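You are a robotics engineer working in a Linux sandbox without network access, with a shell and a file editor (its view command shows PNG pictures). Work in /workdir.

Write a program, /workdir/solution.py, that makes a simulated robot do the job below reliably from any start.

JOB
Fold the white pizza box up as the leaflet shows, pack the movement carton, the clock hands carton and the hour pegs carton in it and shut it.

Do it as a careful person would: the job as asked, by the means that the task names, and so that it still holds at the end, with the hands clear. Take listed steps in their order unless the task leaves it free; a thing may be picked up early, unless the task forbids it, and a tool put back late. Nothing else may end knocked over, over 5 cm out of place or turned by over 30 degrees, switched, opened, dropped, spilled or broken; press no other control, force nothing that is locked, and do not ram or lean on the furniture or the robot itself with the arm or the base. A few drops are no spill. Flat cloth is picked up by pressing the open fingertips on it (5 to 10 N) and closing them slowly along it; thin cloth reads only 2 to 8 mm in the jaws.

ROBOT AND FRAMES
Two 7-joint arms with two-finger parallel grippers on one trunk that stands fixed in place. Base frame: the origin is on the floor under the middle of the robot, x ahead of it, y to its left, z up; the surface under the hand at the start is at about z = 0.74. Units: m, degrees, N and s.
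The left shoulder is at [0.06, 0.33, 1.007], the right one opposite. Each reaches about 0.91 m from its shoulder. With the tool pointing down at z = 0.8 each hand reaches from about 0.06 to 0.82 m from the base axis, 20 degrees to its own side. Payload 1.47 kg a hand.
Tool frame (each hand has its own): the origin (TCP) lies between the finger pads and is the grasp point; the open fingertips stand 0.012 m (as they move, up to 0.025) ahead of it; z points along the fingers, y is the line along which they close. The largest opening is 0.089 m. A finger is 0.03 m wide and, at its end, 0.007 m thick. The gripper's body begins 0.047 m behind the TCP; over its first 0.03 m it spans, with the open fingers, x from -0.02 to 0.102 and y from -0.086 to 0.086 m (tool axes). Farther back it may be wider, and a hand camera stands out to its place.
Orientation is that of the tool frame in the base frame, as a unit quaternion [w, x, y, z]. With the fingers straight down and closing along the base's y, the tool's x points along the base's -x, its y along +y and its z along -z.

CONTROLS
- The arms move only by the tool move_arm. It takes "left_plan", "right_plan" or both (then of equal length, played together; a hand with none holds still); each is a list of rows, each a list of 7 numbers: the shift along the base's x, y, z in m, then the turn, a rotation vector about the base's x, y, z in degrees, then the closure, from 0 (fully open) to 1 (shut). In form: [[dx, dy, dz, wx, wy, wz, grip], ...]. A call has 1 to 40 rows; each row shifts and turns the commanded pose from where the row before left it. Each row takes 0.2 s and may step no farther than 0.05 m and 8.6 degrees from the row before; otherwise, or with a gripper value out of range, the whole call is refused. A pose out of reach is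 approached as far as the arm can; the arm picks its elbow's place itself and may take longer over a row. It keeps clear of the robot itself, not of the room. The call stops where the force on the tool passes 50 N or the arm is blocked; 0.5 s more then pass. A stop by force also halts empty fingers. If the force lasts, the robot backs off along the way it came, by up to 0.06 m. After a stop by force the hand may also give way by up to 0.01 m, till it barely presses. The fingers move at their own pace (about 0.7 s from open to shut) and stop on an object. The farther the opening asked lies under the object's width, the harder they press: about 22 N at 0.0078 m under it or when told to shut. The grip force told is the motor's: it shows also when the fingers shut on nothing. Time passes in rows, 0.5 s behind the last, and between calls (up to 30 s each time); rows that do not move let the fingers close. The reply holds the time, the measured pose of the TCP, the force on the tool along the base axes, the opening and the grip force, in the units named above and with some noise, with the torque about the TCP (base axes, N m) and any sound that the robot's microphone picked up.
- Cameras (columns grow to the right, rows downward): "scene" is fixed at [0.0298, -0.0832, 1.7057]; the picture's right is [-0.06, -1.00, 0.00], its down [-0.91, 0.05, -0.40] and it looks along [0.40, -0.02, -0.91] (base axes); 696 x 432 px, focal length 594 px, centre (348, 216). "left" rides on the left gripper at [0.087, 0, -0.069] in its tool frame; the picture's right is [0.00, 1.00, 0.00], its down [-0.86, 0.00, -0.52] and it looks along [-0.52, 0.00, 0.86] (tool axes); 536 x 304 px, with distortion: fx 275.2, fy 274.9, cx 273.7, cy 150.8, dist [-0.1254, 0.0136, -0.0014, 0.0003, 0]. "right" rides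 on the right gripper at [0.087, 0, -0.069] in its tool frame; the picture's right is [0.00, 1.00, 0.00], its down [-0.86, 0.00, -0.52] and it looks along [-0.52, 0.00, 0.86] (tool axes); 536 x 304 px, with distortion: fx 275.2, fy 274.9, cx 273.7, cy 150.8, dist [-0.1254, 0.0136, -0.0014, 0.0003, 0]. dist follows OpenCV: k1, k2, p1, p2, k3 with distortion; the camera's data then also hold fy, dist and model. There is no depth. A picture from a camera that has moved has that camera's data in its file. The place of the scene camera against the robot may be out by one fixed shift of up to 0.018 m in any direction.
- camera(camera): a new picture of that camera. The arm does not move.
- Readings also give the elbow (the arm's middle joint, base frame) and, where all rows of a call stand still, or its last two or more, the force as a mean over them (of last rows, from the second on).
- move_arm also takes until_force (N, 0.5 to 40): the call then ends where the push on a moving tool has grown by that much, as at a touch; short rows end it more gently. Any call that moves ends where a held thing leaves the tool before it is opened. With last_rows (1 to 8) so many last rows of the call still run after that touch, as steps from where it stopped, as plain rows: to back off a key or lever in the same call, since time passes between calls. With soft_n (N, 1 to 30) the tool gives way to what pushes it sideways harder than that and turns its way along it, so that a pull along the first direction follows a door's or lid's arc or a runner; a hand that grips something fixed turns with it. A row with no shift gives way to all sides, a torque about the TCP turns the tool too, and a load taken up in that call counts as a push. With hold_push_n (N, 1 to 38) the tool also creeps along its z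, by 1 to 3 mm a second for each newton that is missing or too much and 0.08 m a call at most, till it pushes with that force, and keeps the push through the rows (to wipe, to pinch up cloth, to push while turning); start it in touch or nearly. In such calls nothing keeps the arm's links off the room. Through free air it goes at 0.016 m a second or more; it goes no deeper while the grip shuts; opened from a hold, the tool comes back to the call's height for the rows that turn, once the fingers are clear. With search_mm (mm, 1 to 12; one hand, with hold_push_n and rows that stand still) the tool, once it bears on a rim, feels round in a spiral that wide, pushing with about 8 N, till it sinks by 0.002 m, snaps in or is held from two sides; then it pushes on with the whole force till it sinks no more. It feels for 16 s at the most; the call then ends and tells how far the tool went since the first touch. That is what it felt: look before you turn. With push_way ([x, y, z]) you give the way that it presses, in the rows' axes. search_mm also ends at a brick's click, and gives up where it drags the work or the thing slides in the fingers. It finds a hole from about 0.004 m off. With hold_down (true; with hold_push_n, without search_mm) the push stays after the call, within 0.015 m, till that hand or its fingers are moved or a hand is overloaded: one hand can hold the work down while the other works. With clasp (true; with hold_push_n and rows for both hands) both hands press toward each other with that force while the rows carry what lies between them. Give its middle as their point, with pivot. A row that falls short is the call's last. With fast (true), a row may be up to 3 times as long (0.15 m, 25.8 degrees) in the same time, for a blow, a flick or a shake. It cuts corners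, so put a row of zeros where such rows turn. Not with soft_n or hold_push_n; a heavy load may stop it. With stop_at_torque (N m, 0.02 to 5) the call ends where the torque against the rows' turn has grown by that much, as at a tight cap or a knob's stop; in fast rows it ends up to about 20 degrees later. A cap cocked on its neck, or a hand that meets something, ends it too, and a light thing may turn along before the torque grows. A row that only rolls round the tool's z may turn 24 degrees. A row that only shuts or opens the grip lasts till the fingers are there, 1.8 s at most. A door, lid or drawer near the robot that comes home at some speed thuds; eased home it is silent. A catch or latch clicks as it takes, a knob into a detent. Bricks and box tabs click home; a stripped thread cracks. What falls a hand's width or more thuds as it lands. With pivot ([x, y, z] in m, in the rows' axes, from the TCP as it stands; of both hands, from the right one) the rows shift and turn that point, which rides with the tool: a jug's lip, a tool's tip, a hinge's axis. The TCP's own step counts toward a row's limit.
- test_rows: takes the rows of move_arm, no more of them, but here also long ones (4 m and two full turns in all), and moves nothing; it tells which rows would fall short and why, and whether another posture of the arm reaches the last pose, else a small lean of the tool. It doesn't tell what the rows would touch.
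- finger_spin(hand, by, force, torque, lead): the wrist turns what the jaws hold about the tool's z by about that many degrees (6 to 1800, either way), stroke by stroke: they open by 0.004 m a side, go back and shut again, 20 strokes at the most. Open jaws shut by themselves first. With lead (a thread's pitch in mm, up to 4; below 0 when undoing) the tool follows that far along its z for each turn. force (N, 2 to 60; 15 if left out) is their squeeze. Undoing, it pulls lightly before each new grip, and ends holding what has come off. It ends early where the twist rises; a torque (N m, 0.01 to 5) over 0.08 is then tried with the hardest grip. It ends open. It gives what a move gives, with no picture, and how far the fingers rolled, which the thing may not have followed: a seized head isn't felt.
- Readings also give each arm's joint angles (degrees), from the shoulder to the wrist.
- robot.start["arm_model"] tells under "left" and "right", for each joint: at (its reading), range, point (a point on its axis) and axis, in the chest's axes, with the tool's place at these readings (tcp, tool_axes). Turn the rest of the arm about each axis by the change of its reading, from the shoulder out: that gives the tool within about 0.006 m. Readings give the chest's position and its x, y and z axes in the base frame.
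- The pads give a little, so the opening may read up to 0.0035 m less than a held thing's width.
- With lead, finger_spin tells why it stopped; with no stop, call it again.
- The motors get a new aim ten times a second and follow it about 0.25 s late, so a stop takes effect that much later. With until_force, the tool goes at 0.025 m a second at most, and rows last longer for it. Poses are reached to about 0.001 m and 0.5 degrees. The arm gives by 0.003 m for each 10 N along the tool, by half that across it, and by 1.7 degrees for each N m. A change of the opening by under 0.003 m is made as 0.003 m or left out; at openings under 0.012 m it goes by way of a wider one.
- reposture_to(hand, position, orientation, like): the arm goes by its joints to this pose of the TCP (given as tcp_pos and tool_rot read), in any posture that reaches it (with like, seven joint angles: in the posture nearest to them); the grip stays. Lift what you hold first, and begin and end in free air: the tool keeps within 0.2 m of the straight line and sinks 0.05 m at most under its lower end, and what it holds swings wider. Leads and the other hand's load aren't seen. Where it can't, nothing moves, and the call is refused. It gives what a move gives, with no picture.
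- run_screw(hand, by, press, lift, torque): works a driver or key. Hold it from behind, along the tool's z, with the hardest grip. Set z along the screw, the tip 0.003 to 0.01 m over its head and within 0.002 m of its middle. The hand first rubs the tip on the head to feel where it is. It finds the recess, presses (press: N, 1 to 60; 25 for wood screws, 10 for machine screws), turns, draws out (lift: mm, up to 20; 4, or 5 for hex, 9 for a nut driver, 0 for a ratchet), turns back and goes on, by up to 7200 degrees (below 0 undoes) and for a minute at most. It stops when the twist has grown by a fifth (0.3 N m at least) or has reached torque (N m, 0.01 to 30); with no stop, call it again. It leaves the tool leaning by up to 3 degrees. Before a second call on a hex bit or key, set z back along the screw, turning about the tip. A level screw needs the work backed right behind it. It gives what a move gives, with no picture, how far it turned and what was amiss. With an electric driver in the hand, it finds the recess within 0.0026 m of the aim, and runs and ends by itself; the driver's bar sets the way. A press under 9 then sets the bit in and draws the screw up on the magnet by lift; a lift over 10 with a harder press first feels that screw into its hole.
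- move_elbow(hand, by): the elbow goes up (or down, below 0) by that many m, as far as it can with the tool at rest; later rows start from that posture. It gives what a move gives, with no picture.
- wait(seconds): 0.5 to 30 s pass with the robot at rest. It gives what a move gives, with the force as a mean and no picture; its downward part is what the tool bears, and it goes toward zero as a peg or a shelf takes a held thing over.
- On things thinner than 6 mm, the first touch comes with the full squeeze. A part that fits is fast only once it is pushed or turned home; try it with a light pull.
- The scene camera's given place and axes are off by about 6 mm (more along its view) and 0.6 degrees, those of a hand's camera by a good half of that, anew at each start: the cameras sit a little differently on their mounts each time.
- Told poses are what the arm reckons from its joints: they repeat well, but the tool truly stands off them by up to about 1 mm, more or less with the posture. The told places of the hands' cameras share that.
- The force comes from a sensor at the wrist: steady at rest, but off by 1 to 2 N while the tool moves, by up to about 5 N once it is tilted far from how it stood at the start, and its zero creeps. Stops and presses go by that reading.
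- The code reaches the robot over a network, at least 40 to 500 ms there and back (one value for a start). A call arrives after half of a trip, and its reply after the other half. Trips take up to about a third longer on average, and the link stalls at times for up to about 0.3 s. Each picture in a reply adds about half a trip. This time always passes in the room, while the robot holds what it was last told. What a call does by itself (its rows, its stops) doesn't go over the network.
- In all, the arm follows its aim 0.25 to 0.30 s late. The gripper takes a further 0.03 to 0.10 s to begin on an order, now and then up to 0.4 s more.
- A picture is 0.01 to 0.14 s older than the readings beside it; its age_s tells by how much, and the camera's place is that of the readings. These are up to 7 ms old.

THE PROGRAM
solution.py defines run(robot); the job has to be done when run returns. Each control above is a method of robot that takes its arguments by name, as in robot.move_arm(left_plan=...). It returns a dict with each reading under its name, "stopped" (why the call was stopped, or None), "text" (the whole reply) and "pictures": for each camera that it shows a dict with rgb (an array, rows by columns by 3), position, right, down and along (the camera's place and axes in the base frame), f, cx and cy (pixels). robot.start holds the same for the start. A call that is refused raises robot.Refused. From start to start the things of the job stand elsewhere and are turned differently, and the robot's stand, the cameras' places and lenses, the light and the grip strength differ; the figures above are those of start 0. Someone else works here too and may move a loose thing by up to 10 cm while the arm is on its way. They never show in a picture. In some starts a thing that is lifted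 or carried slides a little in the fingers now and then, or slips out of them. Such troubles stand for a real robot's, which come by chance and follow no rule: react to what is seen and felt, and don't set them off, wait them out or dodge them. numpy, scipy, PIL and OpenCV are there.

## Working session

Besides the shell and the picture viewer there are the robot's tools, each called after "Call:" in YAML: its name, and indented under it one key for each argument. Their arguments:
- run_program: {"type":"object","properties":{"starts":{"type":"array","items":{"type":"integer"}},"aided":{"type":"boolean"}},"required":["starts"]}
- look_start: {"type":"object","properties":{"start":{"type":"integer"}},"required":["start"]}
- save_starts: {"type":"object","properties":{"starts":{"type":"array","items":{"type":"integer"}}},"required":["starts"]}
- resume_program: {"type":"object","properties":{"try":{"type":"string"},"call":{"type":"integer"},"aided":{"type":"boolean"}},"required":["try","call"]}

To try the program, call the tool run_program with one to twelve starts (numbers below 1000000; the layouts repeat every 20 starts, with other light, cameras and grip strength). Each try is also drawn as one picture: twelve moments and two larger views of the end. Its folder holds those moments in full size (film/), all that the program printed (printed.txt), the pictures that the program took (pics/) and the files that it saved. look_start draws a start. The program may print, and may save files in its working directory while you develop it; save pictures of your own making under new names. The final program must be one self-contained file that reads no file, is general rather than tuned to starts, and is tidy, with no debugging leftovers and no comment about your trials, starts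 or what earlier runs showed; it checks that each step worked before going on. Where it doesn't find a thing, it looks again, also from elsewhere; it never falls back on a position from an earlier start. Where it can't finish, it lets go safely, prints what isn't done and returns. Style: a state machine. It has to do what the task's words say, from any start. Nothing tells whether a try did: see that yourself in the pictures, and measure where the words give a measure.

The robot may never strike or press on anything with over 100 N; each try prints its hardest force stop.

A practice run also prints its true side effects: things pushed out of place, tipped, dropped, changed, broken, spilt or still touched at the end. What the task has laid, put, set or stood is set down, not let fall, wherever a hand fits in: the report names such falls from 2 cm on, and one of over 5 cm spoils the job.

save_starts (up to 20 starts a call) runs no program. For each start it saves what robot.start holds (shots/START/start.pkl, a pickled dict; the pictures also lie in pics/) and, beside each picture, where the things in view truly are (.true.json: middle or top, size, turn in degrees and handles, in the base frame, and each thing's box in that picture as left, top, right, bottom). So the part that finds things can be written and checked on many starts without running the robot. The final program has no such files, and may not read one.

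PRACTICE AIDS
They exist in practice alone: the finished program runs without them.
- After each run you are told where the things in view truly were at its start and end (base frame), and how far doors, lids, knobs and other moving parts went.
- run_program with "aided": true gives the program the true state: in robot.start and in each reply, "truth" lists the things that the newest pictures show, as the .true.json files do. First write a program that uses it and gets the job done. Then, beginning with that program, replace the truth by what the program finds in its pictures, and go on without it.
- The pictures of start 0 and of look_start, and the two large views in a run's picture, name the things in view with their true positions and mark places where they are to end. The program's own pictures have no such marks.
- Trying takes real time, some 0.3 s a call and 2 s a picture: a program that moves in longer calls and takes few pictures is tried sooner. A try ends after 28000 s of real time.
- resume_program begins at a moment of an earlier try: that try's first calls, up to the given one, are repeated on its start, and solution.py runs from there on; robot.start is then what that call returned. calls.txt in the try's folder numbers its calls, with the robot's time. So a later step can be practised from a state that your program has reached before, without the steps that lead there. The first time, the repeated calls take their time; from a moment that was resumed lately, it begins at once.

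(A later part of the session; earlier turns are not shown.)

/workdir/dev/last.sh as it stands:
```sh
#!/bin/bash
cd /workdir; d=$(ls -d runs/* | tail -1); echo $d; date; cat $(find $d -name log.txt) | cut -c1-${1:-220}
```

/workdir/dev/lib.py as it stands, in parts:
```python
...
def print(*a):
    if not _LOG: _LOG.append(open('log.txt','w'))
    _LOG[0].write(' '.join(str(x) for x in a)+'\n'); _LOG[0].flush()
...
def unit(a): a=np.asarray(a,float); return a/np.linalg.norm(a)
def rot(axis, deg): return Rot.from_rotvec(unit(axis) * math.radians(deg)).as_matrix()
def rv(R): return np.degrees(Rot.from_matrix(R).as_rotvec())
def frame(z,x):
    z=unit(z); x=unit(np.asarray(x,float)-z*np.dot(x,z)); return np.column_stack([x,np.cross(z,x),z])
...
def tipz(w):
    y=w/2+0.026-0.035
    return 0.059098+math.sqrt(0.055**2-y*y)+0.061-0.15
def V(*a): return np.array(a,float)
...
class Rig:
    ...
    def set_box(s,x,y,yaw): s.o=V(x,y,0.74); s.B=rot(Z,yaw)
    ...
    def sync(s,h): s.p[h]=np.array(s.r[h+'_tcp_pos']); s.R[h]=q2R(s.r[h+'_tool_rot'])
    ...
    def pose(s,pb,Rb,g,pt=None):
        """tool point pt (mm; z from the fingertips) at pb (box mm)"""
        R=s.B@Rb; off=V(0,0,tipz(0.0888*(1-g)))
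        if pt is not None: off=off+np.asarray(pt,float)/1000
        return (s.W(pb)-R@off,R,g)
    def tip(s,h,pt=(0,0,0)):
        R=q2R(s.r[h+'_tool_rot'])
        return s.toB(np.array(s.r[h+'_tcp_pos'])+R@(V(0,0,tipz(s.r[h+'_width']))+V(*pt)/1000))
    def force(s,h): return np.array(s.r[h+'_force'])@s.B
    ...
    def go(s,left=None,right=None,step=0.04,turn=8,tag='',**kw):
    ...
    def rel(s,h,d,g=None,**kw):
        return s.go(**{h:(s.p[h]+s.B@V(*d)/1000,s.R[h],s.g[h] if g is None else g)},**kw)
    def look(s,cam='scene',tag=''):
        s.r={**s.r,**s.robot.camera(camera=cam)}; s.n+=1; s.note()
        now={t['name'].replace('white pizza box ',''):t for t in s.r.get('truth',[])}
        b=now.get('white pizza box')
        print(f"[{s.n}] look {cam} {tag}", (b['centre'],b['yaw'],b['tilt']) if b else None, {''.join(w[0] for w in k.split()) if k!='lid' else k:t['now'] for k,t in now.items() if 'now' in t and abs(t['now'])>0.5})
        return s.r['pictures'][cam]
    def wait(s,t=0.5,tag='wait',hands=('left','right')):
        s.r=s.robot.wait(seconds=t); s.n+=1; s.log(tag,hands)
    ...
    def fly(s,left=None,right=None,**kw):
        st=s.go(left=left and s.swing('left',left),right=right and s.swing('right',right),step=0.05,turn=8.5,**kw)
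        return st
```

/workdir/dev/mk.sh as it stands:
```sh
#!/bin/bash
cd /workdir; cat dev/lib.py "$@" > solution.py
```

```bash
cd /workdir; dev/last.sh 400
```

```text
runs/010_start0
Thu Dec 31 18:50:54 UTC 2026
[1] 14.3  | l tip[19.8 55.4 29.6] err[-1.1  0.4 -9.5] rot0.2 F[-0.1  0.2 -0.3] w88.8
[2] 15.3  | l tip[35.  19.9 20.7] err[ 0.  -0.2  0.7] rot0.3 F[ 0.1 -0.1 -0.6] w88.8
[3] 16.9 touch | l tip[35.1 20.3  8.4] err[0. 0. 0.] rot0.0 F[ 0.1 -0.1  0. ] w88.8 STOP touch
[4] 18.4 hold | l tip[37.4 18.7  7.7] err[0. 0. 0.] rot0.0 F[-6.   8.8 29.1] w89.6
[5] 21.4  | r tip[-170.9  -20.3   41.3] err[ 0.  -0.4  1.3] rot0.3 F[0.  0.1 0.2] w0.0
[6] 22.2  | r tip[-167.2  -20.2    3.9] err[-0.2 -0.2  0.9] rot0.1 F[ 0.   0.  -0.3] w0.0
[7] 23.6 touch table | r tip[-167.4  -19.8    0.2] err[0. 0. 0.] rot0.0 F[-0.1  0.2  0.2] w0.0 STOP touch
[8] 24.5  | r tip[-167.3  -19.8    0.4] err[ 0.1 -0.  -0.1] rot0.1 F[-0.1  0.4  0.1] w0.0
[9] 25.9 touch edge | r tip[-163.4  -20.     0.5] err[0. 0. 0.] rot0.0 F[ 0.1 -0.1 -0.3] w0.0 STOP touch
   pt [-148.4  -20.     0.6]
[10] 26.7 press | r tip[-159.2  -20.3    0.2] err[-0.7 -0.3 -0.1] rot0.1 F[-1.8  0.5  0.3] w0.0
   pt [-144.2  -20.2    0.2]
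[11] 27.7 arc | r tip[-157.6  -20.3    7.7] err[ 0.2 -0.3 -0.3] rot0.3 F[-0.2  0.1  0. ] w0.0
   pt [-142.6  -20.3    7.8]
[12] look scene  ([0.424, -0.138, 0.741], -174.0, 0) {'rs': 1.1}
[13] 28.7  | r tip[-174.4  -20.3    6.8] err[ 0.4 -0.3 -0.2] rot0.3 F[0.2 0.2 0. ] w0.0
[14] look scene  ([0.424, -0.138, 0.741], -174.0, 0) {'rs': 1.1}
[15] 29.6  | r tip[-166.7  -19.6    2.3] err[ 0.2  0.4 -0.7] rot0.2 F[0.3 0.5 0.1] w0.0
[16] 30.9 touch table | r tip[-167.4  -20.7    0. ] err[0. 0. 0.] rot0.0 F[-0.2  0.2 -0.1] w0.0 STOP touch
[17] 31.8  | r tip[-167.4  -20.6    0. ] err[ 0.   0.1 -0.3] rot0.0 F[-0.2  0.3 -0.2] w0.0
[18] 33.4 touch edge | r tip[-161.2  -20.     0.1] err[0. 0. 0.] rot0.0 F[0.  0.3 0.2] w0.0 STOP touch
   pt [-146.2  -20.     0.2]
[19] 34.2 press | r tip[-158.7  -20.7    0.1] err[-2.2 -0.5  0.2] rot0.8 F[-5.4 -1.1  3.1] w0.0
   pt [-143.7  -20.7   -0. ]
[20] 35.2 arc | r tip[-154.5  -20.3   11.6] err[ 0.6 -0.2 -0.2] rot0.4 F[-0.4  0.3 -0.2] w0.0
   pt [-139.5  -20.2   11.6]
[21] look scene  ([0.425, -0.138, 0.741], -174.0, 0) {}
[22] 36.2  | r tip[-171.9  -20.5   10.9] err[ 0.1 -0.4  0.1] rot0.4 F[0.  0.2 0.2] w0.0
[23] look scene  ([0.425, -0.138, 0.741], -174.0, 0) {}
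[24] 37.1  | r tip[-167.3  -20.8    2.9] err[-0.2 -0.7 -0.1] rot0.3 F[0.2 0.3 0. ] w0.0
[25] 38.5 touch table | r tip[-167.6  -19.7    0. ] err[0. 0. 0.] rot0.0 F[-0.3  0.   0.1] w0.0 STOP touch
[26] 39.3  | r tip[-167.3  -19.7    0.2] err[ 0.3  0.1 -0.1] rot0.0 F[-0.2  0.1  0.1] w0.0
[27] 40.6 touch edge | r tip[-162.7  -20.4    0.4] err[0. 0. 0.] rot0.0 F[-0.2  0.5  0.1] w0.0 STOP touch
   pt [-147.7  -20.3    0.4]
[28] 41.6 press | r tip[-158.5  -20.3    0.1] err[-0.8 -0.3 -0. ] rot0.3 F[-1.7  0.8  0.1] w0.0
   pt [-143.5  -20.2    0.1]
[29] 42.6 arc | r tip[-153.5  -19.8   20.8] err[-0.   0.1 -0. ] rot0.3 F[ 0.1  1.  -0.1] w0.0
   pt [-138.5  -19.7   20.9]
[30] look scene  ([0.425, -0.138, 0.741], -174.0, 0) {'rs': 1.2}
[31] 43.6  | r tip[-170.5  -20.3   19.6] err[ 0.  -0.3 -0.2] rot0.3 F[ 0.1  0.8 -0.5] w0.0
[32] look scene  ([0.425, -0.138, 0.741], -174.0, 0) {'rs': 1.2}
[33] 44.5  | r tip[-167.5  -20.5    2.9] err[-0.5 -0.5 -0.1] rot0.2 F[-0.1  0.3  0.1] w0.0
[34] 45.8 touch table | r tip[-167.5  -20.2    0.3] err[0. 0. 0.] rot0.0 F[0.  0.4 0. ] w0.0 STOP touch
[35] 46.6  | r tip[-166.6  -20.     0.3] err[ 0.8  0.1 -0.3] rot0.2 F[-0.3  0.4 -0.2] w0.0
[36] 48.2 touch edge | r tip[-160.2  -19.9    0.2] err[0. 0. 0.] rot0.0 F[0.6 0.5 1.1] w0.0 STOP touch
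   pt [-145.2  -19.9    0.3]
[37] 49.1 press | r tip[-158.3  -20.4    0.2] err[-2.8 -0.2  0.1] rot1.0 F[-6.1  1.7  2.8] w0.0
   pt [-143.3  -20.4    0. ]
[38] 50.1 arc | r tip[-149.7  -20.6   25. ] err[-0.3 -0.4  0.4] rot0.7 F[-0.2  0.3 -0.4] w0.0
   pt [-134.7  -20.7   24.9]
[39] look scene  ([0.425, -0.138, 0.741], -174.0, 0) {}
[40] 51.1  | r tip[-166.4  -20.7   23.7] err[ 0.  -0.6  0.1] rot0.6 F[ 0.1  0.5 -0.4] w0.0
[41] look scene  ([0.425, -0.138, 0.741], -174.0, 0) {}
[42] 56.7 wait | l tip[38.6 17.   7.5] err[ 1.2 -1.6 -0.3] rot0.2 F[-4.6  6.1 28.9] w89.9 | r tip[-166.4  -20.7   23.6] err[ 0.  -0.6  0. ] rot0.6 F[-0.1  0.4 -0.4] w0.0
[43] look scene  ([0.425, -0.138, 0.741], -174.0, 0) {}
```

```bash
cd /workdir; cat > dev/e1.py <<'EOF'
def run(robot):
    g=Rig(robot); g.set_box(0.424,-0.138,6.3)
    g.g['right']=1
    R=frame(-Z,X); pt=(15,0,0); v=10; gr=1
    way=list(map(float,g.B@X))
    g.go(left=[(g.p['left'],g.R['left'],0)]*3,hold_push_n=36,hold_down=True,push_way=[0,0,-1],tag='hold')
    def bite(top,F,n=3):
        g.go(right=g.pose((-149,v,3),R,gr,pt))
        g.rel('right',(0,0,-15),until_force=2,step=0.002,tag='touch table')
        g.go(right=[(g.p['right'],g.R['right'],1)]*6,hold_push_n=F,push_way=way,tag='press')
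        t=g.tip('right',pt); print('   pt',t)
        def P(a):
            c,s_=math.cos(math.radians(a)),math.sin(math.radians(a))
            return (g.p['right']+g.B@V(49*(1-c),0,49*s_+0.5)/1000,g.R['right'],1)
        g.go(right=[P(a) for a in np.linspace(0,top,n+1)[1:]],hold_push_n=F,push_way=way,tag='arc'); print('   pt',g.tip('right',pt))
        g.look()
        g.rel('right',(-12-F,0,0)); g.sync('right'); g.look()
    bite(16,20)
    bite(25,14,5)
    g.wait(5); g.look()
EOF
dev/mk.sh dev/e1.py
```

```text
(no output)
```

Call:
resume_program:
  try: "010_start0"
  call: 10
  aided: true

```text
start 0: the program ran to its end; ended at 43 s after 17 calls; force stops 0; side effects: set box is still touched; picture: runs/011_start0/film.png
truly, at the start (base frame, m): white pizza box middle [0.423, -0.136, 0.741], turned -174.0 degrees; movement carton middle [0.559, 0.179, 0.763], turned 100.0 degrees; white pizza box inside top [0.423, -0.138, 0.743], turned -174.0 degrees; clock hands carton middle [0.475, 0.163, 0.76], turned 100.0 degrees; hour pegs carton middle [0.401, 0.15, 0.761], turned 100.0 degrees; box folding leaflet middle [0.672, -0.198, 0.873], turned -84.0 degrees; white pizza box left side middle [0.543, -0.123, 0.741], turned to 0.0 degrees (shut 90.0, open 0.0); white pizza box left back ear middle [0.556, -0.238, 0.741], turned to 0.0 degrees (shut 90.0, open 0.0); white pizza box back wall middle [0.436, -0.252, 0.741], turned to -0.0 degrees (shut 90.0, open 0.0); white pizza box left front ear middle [0.53, -0.006, 0.741], turned to -0.0 degrees (shut 90.0, open 0.0); order goods board middle [0.48, 0.164, 0.746], turned 100.0 degrees; white pizza box front wall middle [0.41, -0.021, 0.741], turned to -0.0 degrees (shut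 90.0, open 0.0); white pizza box left lid wing middle [0.559, -0.353, 0.741], turned to 0.0 degrees (shut 90.0, open 0.0); white pizza box wall top middle [0.407, 0.007, 0.741], turned to -0.0 degrees (shut 90.0, open 0.0); white pizza box lid middle [0.449, -0.362, 0.741], turned to 0.0 degrees (shut 90.0, open 0.0); white pizza box right side middle [0.303, -0.15, 0.741], turned to 0.0 degrees (shut 90.0, open 0.0)
truly, at the end (base frame, m): white pizza box middle [0.435, -0.14, 0.741], turned -173.0 degrees; movement carton middle [0.559, 0.179, 0.763], turned 100.0 degrees; white pizza box inside top [0.435, -0.141, 0.743], turned -173.0 degrees; clock hands carton middle [0.475, 0.163, 0.76], turned 100.0 degrees; hour pegs carton middle [0.401, 0.15, 0.761], turned 100.0 degrees; white pizza box right side middle [0.314, -0.154, 0.742], turned to 0.0 degrees (shut 90.0, open 0.0); white pizza box left side middle [0.555, -0.126, 0.742], turned to 0.7 degrees (shut 90.0, open 0.0); white pizza box front wall middle [0.421, -0.024, 0.742], turned to 0.0 degrees (shut 90.0, open 0.0); white pizza box wall top middle [0.418, 0.003, 0.742], turned to -0.0 degrees (shut 90.0, open 0.0); white pizza box right front ear middle [0.301, -0.037, 0.742], turned to 0.0 degrees (shut 90.0, open 0.0); white pizza box left front ear middle [0.542, -0.009, 0.742], turned to 0.0 degrees (shut 90.0, open 0.0); white pizza box back wall middle [0.448, -0.255, 0.741], turned to 0.0 degrees (shut 90.0, open 0.0); white pizza box right back ear middle [0.328, -0.268, 0.742], turned to 0.0 degrees (shut 90.0, open 0.0); white pizza box inner wall middle [0.415, 0.031, 0.742], turned to -0.0 degrees (shut 90.0, open 0.0); white pizza box left back ear middle [0.568, -0.241, 0.742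], turned to 0.0 degrees (shut 90.0, open 0.0); box folding leaflet middle [0.682, -0.197, 0.873], turned -84.0 degrees
truly, parts that move: white pizza box left side turns from 90 (shut) to 0 (open) degrees: 0 at the start, 0 to 0.7 on the way, 0.7 at the end; white pizza box left back ear turns from 90 (shut) to 0 (open) degrees: 0 at the start, 0 to 0 on the way, 0 at the end; white pizza box back wall turns from 90 (shut) to 0 (open) degrees: -0 at the start, -0 to -0 on the way, 0 at the end; white pizza box left front ear turns from 90 (shut) to 0 (open) degrees: -0 at the start, -0 to -0 on the way, 0 at the end; white pizza box front wall turns from 90 (shut) to 0 (open) degrees: -0 at the start, -0 to -0 on the way, 0 at the end; white pizza box left lid wing turns from 90 (shut) to 0 (open) degrees: 0 at the start, 0 to 0 on the way, 0 at the end; white pizza box wall top turns from 90 (shut) to 0 (open) degrees: -0 at the start, -0 to -0 on the way, -0 at the end; white pizza box lid turns from 90 (shut) to 0 (open) degrees: 0 at the start, 0 to 0 on the way, -0 at the end
```

```bash
cd /workdir; dev/last.sh 400
```

```text
runs/011_start0
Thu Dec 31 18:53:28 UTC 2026
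[1] 22.6 hold | l tip[36.7 19.5  7.6] err[0. 0. 0.] rot0.0 F[-7.4 11.2 35.8] w89.6
[2] 23.8  | r tip[-164.4   10.2    2. ] err[-0.4  0.2 -1. ] rot0.2 F[-0.3  0.   0. ] w0.0
[3] 25.1 touch table | r tip[-164.3   10.3    0. ] err[0. 0. 0.] rot0.0 F[-0.6  0.7  0.2] w0.0 STOP touch
[4] 26.9 press | r tip[-154.8    8.6    0.3] err[0. 0. 0.] rot0.0 F[-18.5  -3.1  14.6] w0.0
   pt [-139.8    8.6    0.1]
[5] 28.1 arc | r tip[-149.8    7.6    9.8] err[0. 0. 0.] rot0.0 F[-11.4  -1.   -2.1] w0.0
   pt [-134.8    7.6    9.4]
[6] look scene  ([0.434, -0.139, 0.741], -174.0, 0) {'rs': 10.4, 'ls': 0.6}
[7] 29.1  | r tip[-173.8   10.5   13.6] err[7.6 2.8 3.9] rot1.2 F[0.2 0.1 0. ] w0.0
[8] look scene  ([0.434, -0.139, 0.741], -174.0, 0) {'ls': 0.6}
[9] 31.0  | r tip[-164.     8.9    3.3] err[-0.1 -1.2  0.3] rot0.4 F[-0.7 -0.  -0.1] w0.0
[10] 32.4 touch table | r tip[-164.1    9.2    0.2] err[0. 0. 0.] rot0.0 F[ 0.1 -0.   0.1] w0.0 STOP touch
[11] 34.2 press | r tip[-150.6    8.6    0.1] err[0. 0. 0.] rot0.0 F[-14.1   1.3   7.7] w0.0
   pt [-135.6    8.7    0. ]
[12] 35.9 arc | r tip[-139.4    8.9   21.1] err[0. 0. 0.] rot0.0 F[ 0.1  0.1 -0.1] w0.0
   pt [-124.4    8.9   21.2]
[13] look scene  ([0.435, -0.14, 0.741], -173.0, 0) {'ls': 0.7}
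[14] 37.0  | r tip[-165.9    8.5   21.4] err[-0.6 -0.4  0.3] rot0.2 F[0.1 0.5 0.2] w0.0
[15] look scene  ([0.435, -0.14, 0.741], -173.0, 0) {'ls': 0.7}
[16] 42.6 wait | l tip[43.1 15.7  6.9] err[ 6.1 -4.  -1.4] rot1.5 F[-0.9  3.7 34.4] w91.3 | r tip[-165.7    8.5   21.5] err[0.2 0.1 0.1] rot0.0 F[-0.1  0.5  0.2] w0.0
[17] look scene  ([0.435, -0.14, 0.741], -173.0, 0) {'ls': 0.7}
```

```bash
cd /workdir; cat >> dev/lib.py <<'EOF'
    def still(s,h,n): return [(s.p[h],s.R[h],s.g[h])]*n
    def way(s,d): return list(map(float,s.B@unit(d)))
    def hold(s,h,F,n=3): s.go(**{h:s.still(h,n)},hold_push_n=F,hold_down=True,push_way=[0,0,-1],tag='hold')
    def off(s,h,d,**kw):
        s.rel(h,d,**kw); s.sync(h)
    def retruth(s,cam='scene'):
        s.look(cam); now={t['name'].replace('white pizza box ',''):t for t in s.r['truth']}
        M={'white pizza box':(0,0),'back wall':(0,-91.6),'front wall':(0,91.5),'left side':(96.5,0),'right side':(-96.5,0)}
        A=np.array([M[k] for k in M if k in now])/1000; Bp=np.array([(now[k].get('pivot') or now[k]['centre'])[:2] for k in M if k in now])
        a,b=A-A.mean(0),Bp-Bp.mean(0)
        yaw=math.degrees(math.atan2((a[:,0]*b[:,1]-a[:,1]*b[:,0]).sum(),(a*b).sum()))
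        o=Bp.mean(0)-rot(Z,yaw)[:2,:2]@A.mean(0); s.set_box(o[0],o[1],yaw); print('   box',(o*1000).round(1),round(yaw,2))
EOF
cat > dev/e1.py <<'EOF'
def run(robot):
    g=Rig(robot); g.retruth()
    RL=frame(-Z,X); RR=frame(-Z,-Y)
    g.fly(left=g.pose((0,130,200),RL,0),right=g.pose((-100,-150,200),RR,0))
    g.fly(left=g.pose((0,0,15),RL,0))
    g.rel('left',(0,0,-20),until_force=3,step=0.004,tag='touch')
    g.go(left=g.still('left',2),hold_push_n=10,push_way=[0,0,-1],tag='press')
    for i in range(3):
        g.rel('left',(-10,0,0),hold_push_n=10,push_way=[0,0,-1],step=0.005,tag='drag'); g.look()
    g.off('left',(0,0,30)); g.retruth()
    RL=rot(X,-15)@frame(-Z,Y)
    g.fly(left=g.pose((25,45,15),RL,0))
    g.rel('left',(0,0,-20),until_force=3,step=0.004,tag='touch'); g.hold('left',28)
    g.retruth()
    R=rot(Y,-3)@RR; gr=0; pt=(0,-44.4,0) if (R[:,1]@X>0) else (0,44.4,0); v=-55
    g.fly(right=g.pose((-152,v,30),R,gr,pt))
    def bite(top,F,n=3):
        g.go(right=g.pose((-149,v,4),R,gr,pt))
        g.rel('right',(0,0,-15),until_force=2,step=0.002,tag='touch table');print('   pt',g.tip('right',pt))
        g.go(right=g.still('right',5),hold_push_n=F,push_way=g.way(X),tag='press')
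        t=g.tip('right',pt); print('   pt',t)
        def P(a):
            c,s_=math.cos(math.radians(a)),math.sin(math.radians(a))
            return (g.p['right']+g.B@V(49*(1-c),0,49*s_+0.5)/1000,g.R['right'],gr)
        g.go(right=[P(a) for a in np.linspace(0,top,n+1)[1:]],hold_push_n=F,push_way=g.way(X),tag='arc'); print('   pt',g.tip('right',pt))
        g.look()
        g.off('right',(-12-F,0,0),step=0.004); g.look()
    bite(12,9)
    bite(25,9,5)
EOF
dev/mk.sh dev/e1.py
```

```text
(no output)
```

Call:
run_program:
  starts: [0]
  aided: true

```text
start 0: the program ran to its end; ended at 42 s after 32 calls; force stops 0; side effects: set box is still touched; picture: runs/012_start0/film.png
truly, at the start (base frame, m): white pizza box middle [0.423, -0.136, 0.741], turned -174.0 degrees; movement carton middle [0.559, 0.179, 0.763], turned 100.0 degrees; white pizza box inside top [0.423, -0.138, 0.743], turned -174.0 degrees; clock hands carton middle [0.475, 0.163, 0.76], turned 100.0 degrees; hour pegs carton middle [0.401, 0.15, 0.761], turned 100.0 degrees; box folding leaflet middle [0.672, -0.198, 0.873], turned -84.0 degrees; white pizza box left side middle [0.543, -0.123, 0.741], turned to 0.0 degrees (shut 90.0, open 0.0); white pizza box left back ear middle [0.556, -0.238, 0.741], turned to 0.0 degrees (shut 90.0, open 0.0); white pizza box back wall middle [0.436, -0.252, 0.741], turned to -0.0 degrees (shut 90.0, open 0.0); white pizza box left front ear middle [0.53, -0.006, 0.741], turned to -0.0 degrees (shut 90.0, open 0.0); order goods board middle [0.48, 0.164, 0.746], turned 100.0 degrees; white pizza box front wall middle [0.41, -0.021, 0.741], turned to -0.0 degrees (shut 90.0, open 0.0); white pizza box left lid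 wing middle [0.559, -0.353, 0.741], turned to 0.0 degrees (shut 90.0, open 0.0); white pizza box wall top middle [0.407, 0.007, 0.741], turned to -0.0 degrees (shut 90.0, open 0.0); white pizza box lid middle [0.449, -0.362, 0.741], turned to 0.0 degrees (shut 90.0, open 0.0); white pizza box right side middle [0.303, -0.15, 0.741], turned to 0.0 degrees (shut 90.0, open 0.0)
truly, at the end (base frame, m): white pizza box middle [0.404, -0.144, 0.741], turned -172.0 degrees; movement carton middle [0.559, 0.179, 0.763], turned 100.0 degrees; white pizza box inside top [0.404, -0.146, 0.743], turned -172.0 degrees; clock hands carton middle [0.475, 0.163, 0.76], turned 100.0 degrees; hour pegs carton middle [0.401, 0.15, 0.761], turned 100.0 degrees; white pizza box right side middle [0.284, -0.162, 0.742], turned to 0.1 degrees (shut 90.0, open 0.0); white pizza box right back ear middle [0.301, -0.276, 0.742], turned to 0.0 degrees (shut 90.0, open 0.0); white pizza box front wall middle [0.387, -0.029, 0.742], turned to 0.0 degrees (shut 90.0, open 0.0); white pizza box wall top middle [0.383, -0.002, 0.742], turned to -0.0 degrees (shut 90.0, open 0.0); white pizza box left side middle [0.524, -0.127, 0.742], turned to 0.0 degrees (shut 90.0, open 0.0); white pizza box left front ear middle [0.507, -0.011, 0.742], turned to 0.0 degrees (shut 90.0, open 0.0); white pizza box inner wall middle [0.38, 0.025, 0.742], turned to -0.0 degrees (shut 90.0, open 0.0); white pizza box back wall middle [0.42, -0.259, 0.742], turned to 0.0 degrees (shut 90.0, open 0.0); white pizza box right front ear middle [0.267, -0.045, 0.742], turned to 0.0 degrees (shut 90.0, open 0.0); white pizza box right lid wing middle [0.327, -0.388, 0.742], turned to 0.0 degrees (shut 90.0, open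 0.0); white pizza box left back ear middle [0.54, -0.242, 0.742], turned to 0.0 degrees (shut 90.0, open 0.0)
truly, parts that move: white pizza box left side turns from 90 (shut) to 0 (open) degrees: 0 at the start, 0 to 0 on the way, 0 at the end; white pizza box left back ear turns from 90 (shut) to 0 (open) degrees: 0 at the start, 0 to 0 on the way, 0 at the end; white pizza box back wall turns from 90 (shut) to 0 (open) degrees: -0 at the start, -0 to -0 on the way, 0 at the end; white pizza box left front ear turns from 90 (shut) to 0 (open) degrees: -0 at the start, -0 to -0 on the way, 0 at the end; white pizza box front wall turns from 90 (shut) to 0 (open) degrees: -0 at the start, -0 to -0 on the way, 0 at the end; white pizza box left lid wing turns from 90 (shut) to 0 (open) degrees: 0 at the start, 0 to 0 on the way, 0 at the end; white pizza box wall top turns from 90 (shut) to 0 (open) degrees: -0 at the start, -0 to -0 on the way, -0 at the end; white pizza box lid turns from 90 (shut) to 0 (open) degrees: 0 at the start, 0 to 0 on the way, -0 at the end
```

```bash
cd /workdir; dev/last.sh 400
```

```text
runs/012_start0
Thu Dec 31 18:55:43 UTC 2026
[1] look scene  ([0.423, -0.136, 0.741], -174.0, 0) {}
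   box [ 423. -136.] 6.41
[2] 7.4  | l tip[  0.1 130.3 199.2] err[ 0.1  0.3 -0.8] rot0.3 F[-0.2 -0.2 -0.2] w88.8 | r tip[-100.6 -151.5  199.1] err[-0.5 -1.5 -0.9] rot0.4 F[ 0.   0.2 -0.1] w88.8
[3] 10.1  | l tip[ 0.9  0.6 14.9] err[ 0.9  0.6 -0.1] rot0.3 F[-0.2 -0.1 -0.2] w88.8
[4] 11.7 touch | l tip[ 1.4 -0.1  3.2] err[0. 0. 0.] rot0.0 F[ 0.2 -0.6  0.5] w88.8 STOP touch
[5] 12.7 press | l tip[ 1.2 -0.4  3.1] err[0. 0. 0.] rot0.0 F[-1.   2.8  9.3] w89.3
[6] 13.7 drag | l tip[-5.3 -1.1  3. ] err[0. 0. 0.] rot0.0 F[3.1 0.4 6.6] w89.3
[7] look scene  ([0.417, -0.138, 0.741], -173.0, 0) {}
[8] 14.9 drag | l tip[-15.2  -1.    3.2] err[0. 0. 0.] rot0.0 F[ 2.7 -0.   6.3] w89.6
[9] look scene  ([0.408, -0.14, 0.741], -173.0, 0) {}
[10] 16.1 drag | l tip[-25.   -1.5   2.8] err[0. 0. 0.] rot0.0 F[ 3.8 -0.3  8.4] w89.6
[11] look scene  ([0.398, -0.141, 0.741], -173.0, 0) {}
[12] 17.0  | l tip[-30.3   0.8  23.9] err[-5.2  2.2 -8.6] rot0.9 F[ 0.  -0.5 -0.5] w88.8
[13] look scene  ([0.398, -0.141, 0.742], -173.0, 0) {}
   box [ 397.6 -141.2] 7.34
[14] 21.0  | l tip[25.5 43.8 14.9] err[ 0.4 -1.2 -0.1] rot0.5 F[-0.3 -0.2 -0.6] w88.8
[15] 22.3 touch | l tip[26.1 44.4  7.3] err[0. 0. 0.] rot0.0 F[ 0.3 -0.   0.5] w88.8 STOP touch
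[16] 23.6 hold | l tip[27.2 42.5  6.7] err[0. 0. 0.] rot0.0 F[-4.6  8.2 25.3] w89.6
[17] look scene  ([0.399, -0.143, 0.741], -173.0, 0) {}
   box [ 399.2 -143. ] 7.16
[18] 26.7  | r tip[-107.7  -56.7   31.2] err[ 0.1 -1.8 -1.1] rot0.5 F[-0.2  0.4  0.1] w88.8
[19] 27.6  | r tip[-105.7  -56.6    5.7] err[-1.  -1.6 -0.6] rot0.5 F[-0.3  0.7  0. ] w88.8
[20] 28.9 touch table | r tip[-104.3  -57.     2.4] err[0. 0. 0.] rot0.0 F[-0.2  0.4 -0.2] w88.8 STOP touch
   pt [-148.7  -57.1    0.3]
[21] 30.5 press | r tip[-99.2 -58.    1.6] err[0. 0. 0.] rot0.0 F[-9.5 -2.6  6.2] w89.3
   pt [-143.6  -58.1    0.3]
[22] 31.9 arc | r tip[-92.1 -56.9  12.8] err[0. 0. 0.] rot0.0 F[-0.2  0.  -0.1] w88.8
   pt [-136.5  -56.9   10.7]
[23] look scene  ([0.402, -0.144, 0.741], -172.0, 0) {}
[24] 34.1  | r tip[-114.   -57.    12.9] err[-0.9 -0.1  0.1] rot0.0 F[ 0.3  0.6 -0.3] w88.8
[25] look scene  ([0.402, -0.144, 0.741], -172.0, 0) {}
[26] 35.0  | r tip[-103.8  -54.4    6.8] err[0.8 0.6 0.5] rot0.2 F[-0.2  0.2 -0.3] w88.8
[27] 36.5 touch table | r tip[-104.7  -54.5    2.9] err[0. 0. 0.] rot0.0 F[-0.1  0.2  0.2] w88.8 STOP touch
   pt [-149.   -54.6    0.5]
[28] 38.1 press | r tip[-96.4 -55.6   2.3] err[0. 0. 0.] rot0.0 F[-7.4 -1.1  3.9] w89.3
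   pt [-140.7  -55.8    0.5]
[29] 39.7 arc | r tip[-84.  -54.9  24. ] err[0. 0. 0.] rot0.0 F[-0.4  0.1 -0.2] w88.8
   pt [-128.3  -54.9   21.5]
[30] look scene  ([0.404, -0.144, 0.741], -172.0, 0) {}
[31] 41.7  | r tip[-105.2  -54.7   24.5] err[-0.2  0.2  0.5] rot0.0 F[-0.2  0.  -0.5] w88.8
[32] look scene  ([0.404, -0.144, 0.741], -172.0, 0) {}
```

```bash
cd /workdir; cat >> dev/lib.py <<'EOF'
    def about(s,h,pt,Rb,d=(0,0,0),n=1):
        """n poses that turn the commanded pose by Rb (box axes) about tool point pt and shift it by d"""
        p,R=s.p[h],s.R[h]; off=V(0,0,tipz(0.0888*(1-s.g[h])))+V(*pt)/1000; c=p+R@off; w=s.B@rv(Rb); out=[]
        for i in range(1,n+1):
            Q=Rot.from_rotvec(np.radians(w*i/n)).as_matrix()@R
            out.append((c+s.B@V(*d)/1000*i/n-Q@off,Q,s.g[h]))
        return out
EOF
cat > dev/e1.py <<'EOF'
def run(robot):
    g=Rig(robot); g.retruth()
    g.g['left']=0
    gr=0.3; w=88.8*(1-gr)/2+3.5
    R=rot(Z,-5)@frame(-Z,X); A=(15,-w,0); B=(15,w,0)   # tool y = -v ; A is at +v
    def rep(): print('     A',g.tip('right',A),'B',g.tip('right',B),'T',g.r['right_ft_torque'])
    g.fly(right=g.pose((-152,20,30),R,gr,A))
    g.go(right=g.pose((-149,20,4),R,gr,A))
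    g.rel('right',(0,0,-15),until_force=2,step=0.002,tag='touch table'); rep()
    kw=dict(hold_push_n=8,push_way=g.way(X))
    g.go(right=g.still('right',4),tag='press',**kw); rep()
    g.go(right=g.about('right',B,rot(X,5),(0,0,2),3),tag='roll',**kw); rep(); g.look()
    g.go(right=g.about('right',(15,0,0),rot(Z,10),(0,0,0),3),tag='twist',**kw); rep(); g.look()
    for i in range(9):
        g.go(right=g.about('right',B,rot(Y,-3),(0.5+0.5*i,0,4),2),tag='up',**kw); rep(); g.look()
        if g.force('right')[0]>-1: break
    g.off('right',(-40,0,0),step=0.004); g.look()
EOF
dev/mk.sh dev/e1.py
```

```text
(no output)
```

Call:
resume_program:
  try: "012_start0"
  call: 17
  aided: true

```text
start 0: the program ran to its end; ended at 39 s after 17 calls; force stops 0; side effects: set box is still touched; picture: runs/013_start0/film.png
truly, at the start (base frame, m): white pizza box middle [0.423, -0.136, 0.741], turned -174.0 degrees; movement carton middle [0.559, 0.179, 0.763], turned 100.0 degrees; white pizza box inside top [0.423, -0.138, 0.743], turned -174.0 degrees; clock hands carton middle [0.475, 0.163, 0.76], turned 100.0 degrees; hour pegs carton middle [0.401, 0.15, 0.761], turned 100.0 degrees; box folding leaflet middle [0.672, -0.198, 0.873], turned -84.0 degrees; white pizza box left side middle [0.543, -0.123, 0.741], turned to 0.0 degrees (shut 90.0, open 0.0); white pizza box left back ear middle [0.556, -0.238, 0.741], turned to 0.0 degrees (shut 90.0, open 0.0); white pizza box back wall middle [0.436, -0.252, 0.741], turned to -0.0 degrees (shut 90.0, open 0.0); white pizza box left front ear middle [0.53, -0.006, 0.741], turned to -0.0 degrees (shut 90.0, open 0.0); order goods board middle [0.48, 0.164, 0.746], turned 100.0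 degrees; white pizza box front wall middle [0.41, -0.021, 0.741], turned to -0.0 degrees (shut 90.0, open 0.0); white pizza box left lid wing middle [0.559, -0.353, 0.741], turned to 0.0 degrees (shut 90.0, open 0.0); white pizza box wall top middle [0.407, 0.007, 0.741], turned to -0.0 degrees (shut 90.0, open 0.0); white pizza box lid middle [0.449, -0.362, 0.741], turned to 0.0 degrees (shut 90.0, open 0.0); white pizza box right side middle [0.303, -0.15, 0.741], turned to 0.0 degrees (shut 90.0, open 0.0)
truly, at the end (base frame, m): white pizza box middle [0.407, -0.145, 0.741], turned -171.0 degrees; movement carton middle [0.559, 0.179, 0.763], turned 100.0 degrees; white pizza box inside top [0.407, -0.146, 0.743], turned -171.0 degrees; clock hands carton middle [0.475, 0.163, 0.76], turned 100.0 degrees; hour pegs carton middle [0.401, 0.15, 0.761], turned 100.0 degrees; white pizza box right side middle [0.287, -0.163, 0.742], turned to 0.1 degrees (shut 90.0, open 0.0); white pizza box front wall middle [0.389, -0.03, 0.742], turned to 0.0 degrees (shut 90.0, open 0.0); white pizza box wall top middle [0.385, -0.002, 0.742], turned to -0.0 degrees (shut 90.0, open 0.0); white pizza box left side middle [0.526, -0.127, 0.742], turned to 0.0 degrees (shut 90.0, open 0.0); white pizza box right back ear middle [0.304, -0.277, 0.742], turned to 0.0 degrees (shut 90.0, open 0.0); white pizza box left front ear middle [0.509, -0.011, 0.742], turned to 0.0 degrees (shut 90.0, open 0.0); white pizza box inner wall middle [0.381, 0.025, 0.742], turned to -0.0 degrees (shut 90.0, open 0.0); white pizza box right front ear middle [0.269, -0.047, 0.742], turned to 0.0 degrees (shut 90.0, open 0.0); white pizza box back wall middle [0.424, -0.26, 0.741], turned to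 0.0 degrees (shut 90.0, open 0.0); white pizza box left back ear middle [0.543, -0.241, 0.742], turned to 0.0 degrees (shut 90.0, open 0.0); white pizza box right lid wing middle [0.331, -0.389, 0.742], turned to 0.0 degrees (shut 90.0, open 0.0)
truly, parts that move: white pizza box left side turns from 90 (shut) to 0 (open) degrees: 0 at the start, 0 to 0 on the way, 0 at the end; white pizza box left back ear turns from 90 (shut) to 0 (open) degrees: 0 at the start, 0 to 0 on the way, 0 at the end; white pizza box back wall turns from 90 (shut) to 0 (open) degrees: -0 at the start, -0 to -0 on the way, 0 at the end; white pizza box left front ear turns from 90 (shut) to 0 (open) degrees: -0 at the start, -0 to -0 on the way, 0 at the end; white pizza box front wall turns from 90 (shut) to 0 (open) degrees: -0 at the start, -0 to -0 on the way, 0 at the end; white pizza box left lid wing turns from 90 (shut) to 0 (open) degrees: 0 at the start, 0 to 0 on the way, 0 at the end; white pizza box wall top turns from 90 (shut) to 0 (open) degrees: -0 at the start, -0 to -0 on the way, -0 at the end; white pizza box lid turns from 90 (shut) to 0 (open) degrees: 0 at the start, 0 to 0 on the way, 0 at the end
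```

```bash
cd /workdir; dev/last.sh 400
```

```text
runs/013_start0
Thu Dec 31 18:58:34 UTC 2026
[1] look scene  ([0.399, -0.143, 0.741], -173.0, 0) {}
   box [ 399.2 -143. ] 7.16
[2] 27.9  | r tip[-170.   -14.1   30.7] err[-0.  -1.   0.7] rot0.2 F[-0.1  0.3  0.4] w61.9
[3] 28.8  | r tip[-167.4  -13.6    4.5] err[-0.3 -0.4  0.5] rot0.3 F[-0.3  0.2  0.1] w61.9
[4] 30.2 touch table | r tip[-166.9  -13.2    0.2] err[0. 0. 0.] rot0.0 F[-0.1  0.4  0.2] w61.9 STOP touch
     A [-149.    20.     0.1] B [-154.9  -48.9    0.1] T [-0.06, -0.01, -0.01]
[5] 31.7 press | r tip[-161.8  -14.5    0.3] err[0. 0. 0.] rot0.0 F[-6.2 -0.2  3.5] w62.4
     A [-144.2   18.8    0.1] B [-149.5  -50.1    0.2] T [0.04, 0.04, 0.18]
[6] 32.9 roll | r tip[-160.6  -14.9    3.5] err[0. 0. 0.] rot0.0 F[-3.8  1.1 -1.4] w61.9
     A [-142.8   18.2    6. ] B [-148.4  -50.5    0.6] T [-0.12, 0.11, 0.14]
[7] look scene  ([0.402, -0.144, 0.741], -173.0, 0) {'rs': 5.1}
[8] 34.2 twist | r tip[-158.   -18.3    4.2] err[0. 0. 0.] rot0.0 F[-7.5 -1.7  2.2] w62.4
     A [-145.7   17.3    6.8] B [-140.4  -51.4    1. ] T [-0.15, 0.1, -0.29]
[9] look scene  ([0.404, -0.144, 0.741], -172.0, 0) {}
[10] 35.4 up | r tip[-157.   -18.8    6. ] err[0. 0. 0.] rot0.0 F[-6.3 -2.4 -1.6] w62.4
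     A [-144.9   16.8    9.1] B [-139.3  -52.     3.9] T [-0.09, 0.14, -0.26]
[11] look scene  ([0.404, -0.145, 0.741], -172.0, 0) {'rs': 3.1}
[12] 36.5 up | r tip[-155.5  -19.     9.1] err[0. 0. 0.] rot0.0 F[-6.3 -2.3 -2. ] w62.4
     A [-143.5   16.5   13. ] B [-137.7  -52.2    7.8] T [-0.08, 0.13, -0.27]
[13] look scene  ([0.406, -0.145, 0.741], -172.0, 0) {'rs': 6.5}
[14] 37.9 up | r tip[-149.1  -16.4   14.4] err[0. 0. 0.] rot0.0 F[-0.3  0.5  0. ] w61.9 right hand out of reach, approached as far as the arm can=row 2 (row 2: the arm would meet the robot's body; short by 0.0 m and 0.0 degrees)
     A [-137.7   19.2   19. ] B [-130.9  -49.4   14.1] T [-0.08, -0.04, -0.03]
[15] look scene  ([0.407, -0.145, 0.741], -171.0, 0) {}
[16] 38.8  | r tip[-149.2  -16.4   14.4] err[39.9  0.   0. ] rot0.1 F[-0.2  0.4  0.2] w61.9 right hand out of reach, approached as far as the arm can=row 1 (row 1: the arm would meet the robot's body; short by 0.004 m and 0.0 degrees)
[17] look scene  ([0.407, -0.145, 0.741], -171.0, 0) {}
```

```bash
cd /workdir; cat > dev/e1.py <<'EOF'
def run(robot):
    g=Rig(robot); g.retruth()
    g.g['left']=0
    gr=0.3; w=88.8*(1-gr)/2+3.5
    R=rot(Z,-4)@frame(-Z,X); A=(15,-w,0); B=(15,w,0)   # tool y = -v ; A is at +v
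    def rep(): print('     A',g.tip('right',A),'B',g.tip('right',B),'T',g.r['right_ft_torque'])
    g.fly(right=g.pose((-152,55,30),R,gr,A))
    g.go(right=g.pose((-149,55,4),R,gr,A))
    g.rel('right',(0,0,-15),until_force=2,step=0.002,tag='touch table'); rep()
    kw=dict(hold_push_n=10,push_way=g.way(X))
    g.go(right=g.still('right',4),tag='press',**kw); rep()
    g.go(right=g.about('right',B,rot(X,5),(1,0,2),3),tag='roll',**kw); rep(); g.look()
    g.go(right=g.about('right',A,rot(Z,7),(0,0,0),3),tag='twist',**kw); rep(); g.look()
    for i in range(11):
        g.go(right=g.about('right',B,rot(Y,-2),(1+0.5*i,0,4),2),tag='up',**kw); rep(); g.look()
        if g.force('right')[0]>-1: break
    g.off('right',(-30,0,0),step=0.004); g.look()
EOF
dev/mk.sh dev/e1.py
```

```text
(no output)
```

Call:
resume_program:
  try: "012_start0"
  call: 17
  aided: true

```text
start 0: the program ran to its end; ended at 49 s after 33 calls; force stops 0; side effects: set box is still touched; picture: runs/014_start0/film.png
truly, at the start (base frame, m): white pizza box middle [0.423, -0.136, 0.741], turned -174.0 degrees; movement carton middle [0.559, 0.179, 0.763], turned 100.0 degrees; white pizza box inside top [0.423, -0.138, 0.743], turned -174.0 degrees; clock hands carton middle [0.475, 0.163, 0.76], turned 100.0 degrees; hour pegs carton middle [0.401, 0.15, 0.761], turned 100.0 degrees; box folding leaflet middle [0.672, -0.198, 0.873], turned -84.0 degrees; white pizza box left side middle [0.543, -0.123, 0.741], turned to 0.0 degrees (shut 90.0, open 0.0); white pizza box left back ear middle [0.556, -0.238, 0.741], turned to 0.0 degrees (shut 90.0, open 0.0); white pizza box back wall middle [0.436, -0.252, 0.741], turned to -0.0 degrees (shut 90.0, open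 0.0); white pizza box left front ear middle [0.53, -0.006, 0.741], turned to -0.0 degrees (shut 90.0, open 0.0); order goods board middle [0.48, 0.164, 0.746], turned 100.0 degrees; white pizza box front wall middle [0.41, -0.021, 0.741], turned to -0.0 degrees (shut 90.0, open 0.0); white pizza box left lid wing middle [0.559, -0.353, 0.741], turned to 0.0 degrees (shut 90.0, open 0.0); white pizza box wall top middle [0.407, 0.007, 0.741], turned to -0.0 degrees (shut 90.0, open 0.0); white pizza box lid middle [0.449, -0.362, 0.741], turned to 0.0 degrees (shut 90.0, open 0.0); white pizza box right side middle [0.303, -0.15, 0.741], turned to 0.0 degrees (shut 90.0, open 0.0)
truly, at the end (base frame, m): white pizza box middle [0.41, -0.145, 0.741], turned -172.0 degrees; movement carton middle [0.559, 0.179, 0.763], turned 100.0 degrees; white pizza box inside top [0.41, -0.147, 0.743], turned -172.0 degrees; white pizza box front wall middle [0.394, -0.03, 0.742], turned to 0.0 degrees (shut 90.0, open 0.0); white pizza box right side middle [0.291, -0.161, 0.75], turned to 19.1 degrees (shut 90.0, open 0.0); white pizza box wall top middle [0.39, -0.002, 0.742], turned to -0.0 degrees (shut 90.0, open 0.0); white pizza box left side middle [0.53, -0.128, 0.742], turned to 0.0 degrees (shut 90.0, open 0.0); white pizza box right front ear middle [0.275, -0.045, 0.75], turned to 0.0 degrees (shut 90.0, open 0.0); white pizza box left front ear middle [0.514, -0.012, 0.742], turned to 0.0 degrees (shut 90.0, open 0.0); white pizza box inner wall middle [0.386, 0.025, 0.742], turned to -0.0 degrees (shut 90.0, open 0.0); white pizza box right back ear middle [0.307, -0.276, 0.749], turned to 0.0 degrees (shut 90.0, open 0.0); white pizza box back wall middle [0.426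, -0.26, 0.741], turned to 0.0 degrees (shut 90.0, open 0.0); white pizza box left back ear middle [0.546, -0.243, 0.742], turned to 0.0 degrees (shut 90.0, open 0.0); order goods board middle [0.48, 0.164, 0.746], turned 100.0 degrees; white pizza box right lid wing middle [0.331, -0.389, 0.742], turned to 0.0 degrees (shut 90.0, open 0.0); box folding leaflet middle [0.672, -0.198, 0.873], turned -84.0 degrees
truly, parts that move: white pizza box left side turns from 90 (shut) to 0 (open) degrees: 0 at the start, 0 to 0 on the way, 0 at the end; white pizza box left back ear turns from 90 (shut) to 0 (open) degrees: 0 at the start, 0 to 0 on the way, 0 at the end; white pizza box back wall turns from 90 (shut) to 0 (open) degrees: -0 at the start, -0 to -0 on the way, 0 at the end; white pizza box left front ear turns from 90 (shut) to 0 (open) degrees: -0 at the start, -0 to -0 on the way, 0 at the end; white pizza box front wall turns from 90 (shut) to 0 (open) degrees: -0 at the start, -0 to -0 on the way, 0 at the end; white pizza box left lid wing turns from 90 (shut) to 0 (open) degrees: 0 at the start, 0 to 0 on the way, 0 at the end; white pizza box wall top turns from 90 (shut) to 0 (open) degrees: -0 at the start, -0 to -0 on the way, -0 at the end; white pizza box lid turns from 90 (shut) to 0 (open) degrees: 0 at the start, 0 to 0 on the way, -0 at the end
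```

```bash
cd /workdir; dev/last.sh 200
```

```text
runs/014_start0
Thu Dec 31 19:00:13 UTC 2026
[1] look scene  ([0.399, -0.143, 0.741], -173.0, 0) {}
   box [ 399.2 -143. ] 7.16
[2] 27.0  | r tip[-169.3   21.6   30.2] err[ 0.1 -0.   0.2] rot0.3 F[-0.4  0.1  0.3] w61.9
[3] 28.1  | r tip[-166.9   21.6    3.7] err[-0.5  0.1 -0.3] rot0.2 F[-0.1  0.1  0. ] w61.9
[4] 29.6 touch table | r tip[-166.2   21.9    0.1] err[0. 0. 0.] rot0.0 F[0.2 0.1 0.5] w61.9 STOP touch
     A [-148.8   55.3    0.1] B [-153.6  -13.7    0.1] T [-0.02, 0.02, -0.01]
[5] 31.1 press | r tip[-160.1   21.     0.3] err[0. 0. 0.] rot0.0 F[-8.1 -0.7  3.6] w61.9
     A [-143.    54.6    0.1] B [-147.2  -14.5    0.3] T [0.02, 0.06, 0.19]
[6] 32.3 roll | r tip[-158.4   20.4    3.8] err[0. 0. 0.] rot0.0 F[-4.9  0.8 -2. ] w61.6
     A [-141.2   53.8    6.2] B [-145.6  -15.     0.8] T [-0.12, 0.12, 0.18]
[7] look scene  ([0.403, -0.145, 0.741], -173.0, 0) {'rs': 6.5}
[8] 33.7 twist | r tip[-154.3   17.1    3.3] err[0. 0. 0.] rot0.0 F[-8.6 -0.9  0. ] w61.9
     A [-140.8   52.2    5.9] B [-137.8  -16.7    0.1] T [-0.13, 0.19, -0.32]
[9] look scene  ([0.407, -0.145, 0.741], -172.0, 0) {'rs': 5.5}
[10] 34.8 up | r tip[-153.1   17.2    5.3] err[0. 0. 0.] rot0.0 F[-9.5 -2.1 -2. ] w62.4
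     A [-139.5   52.2    8.1] B [-136.8  -16.7    2.8] T [-0.04, 0.16, -0.37]
[11] look scene  ([0.407, -0.145, 0.741], -172.0, 0) {'rs': 8.3}
[12] 36.0 up | r tip[-151.2   16.6    8.8] err[0. 0. 0.] rot0.0 F[-7.8 -1.9 -2.7] w62.4
     A [-137.7   51.6   12.2] B [-134.8  -17.2    6.7] T [-0.07, 0.14, -0.34]
[13] look scene  ([0.408, -0.145, 0.741], -172.0, 0) {'rs': 13.1}
[14] 37.1 up | r tip[-149.7   16.4   12.1] err[0. 0. 0.] rot0.0 F[-10.6  -2.7  -2.7] w62.4
     A [-136.4   51.4   15.9] B [-133.2  -17.5   10.6] T [-0.05, 0.15, -0.43]
[15] look scene  ([0.409, -0.145, 0.741], -172.0, 0) {'rs': 17.7}
[16] 38.3 up | r tip[-147.2   16.2   16.3] err[0. 0. 0.] rot0.0 F[-10.1  -2.3  -1.4] w62.4
     A [-134.    51.2   20.7] B [-130.7  -17.7   15.4] T [-0.03, 0.13, -0.4]
[17] look scene  ([0.41, -0.145, 0.741], -172.0, 0) {'rs': 23.5}
[18] 39.4 up | r tip[-145.1   16.1   19.9] err[0. 0. 0.] rot0.0 F[-7.7 -2.6 -2.1] w62.4
     A [-132.2   51.2   24.5] B [-128.4  -17.7   19.8] T [-0.08, 0.11, -0.34]
[19] look scene  ([0.41, -0.145, 0.741], -172.0, 0) {'rs': 29.3}
[20] 40.6 up | r tip[-142.    16.1   23.8] err[0. 0. 0.] rot0.0 F[-11.9  -2.2   2. ] w62.7
     A [-129.2   51.2   28.8] B [-125.3  -17.7   24.4] T [-0.14, 0.07, -0.46]
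[21] look scene  ([0.41, -0.145, 0.741], -172.0, 0) {'rs': 36.0}
[22] 41.8 up | r tip[-137.7   17.9   27.3] err[0. 0. 0.] rot0.0 F[-6.6 -0.9 -1.3] w62.4
     A [-125.2   53.    33. ] B [-121.   -15.9   28.4] T [-0.07, -0.01, -0.27]
[23] look scene  ([0.41, -0.145, 0.741], -172.0, 0) {'rs': 43.7}
[24] 42.9 up | r tip[-138.6   17.3   26.8] err[0. 0. 0.] rot0.0 F[-3.   0.7 -2. ] w61.6 STOP stopped in row 2 (right hand): the arm was blocked (arm near the robot's body); the commanded pose is now t
     A [-126.    52.4   32.3] B [-122.   -16.5   27.9] T [0.04, 0.0, -0.1]
[25] look scene  ([0.41, -0.145, 0.741], -172.0, 0) {'rs': 41.8}
[26] 43.8 up | r tip[-139.4   17.5   26. ] err[0. 0. 0.] rot0.0 F[-2.3  0.9 -2.1] w61.6 STOP stopped in row 2 (right hand): the arm was blocked (arm near the robot's body); the commanded pose is now t
     A [-126.7   52.5   31.7] B [-122.8  -16.4   26.9] T [0.01, 0.04, -0.1]
[27] look scene  ([0.41, -0.145, 0.741], -172.0, 0) {'rs': 40.4}
[28] 44.7 up | r tip[-139.9   17.6   25.6] err[0. 0. 0.] rot0.0 F[-2.2  0.4 -2.3] w61.6 STOP stopped in row 2 (right hand): the arm was blocked (arm near the robot's body); the commanded pose is now t
     A [-127.1   52.6   31.3] B [-123.4  -16.3   26.4] T [0.02, -0.01, -0.09]
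[29] look scene  ([0.41, -0.145, 0.741], -172.0, 0) {'rs': 39.4}
[30] 45.7 up | r tip[-140.1   17.5   25.2] err[0. 0. 0.] rot0.0 F[-3.1  0.7 -1.7] w61.6 STOP stopped in row 2 (right hand): the arm was blocked (arm near the robot's body); the commanded pose is now t
     A [-127.3   52.5   30.8] B [-123.7  -16.4   26.1] T [-0.01, -0.02, -0.1]
[31] look scene  ([0.41, -0.145, 0.741], -172.0, 0) {'rs': 39.0}
[32] 48.7  | r tip[-169.7   17.2   25.7] err[ 0.3 -0.3  0.5] rot0.3 F[-0.3  0.3 -0.3] w61.9
[33] look scene  ([0.41, -0.145, 0.741], -172.0, 0) {'rs': 19.1}
```

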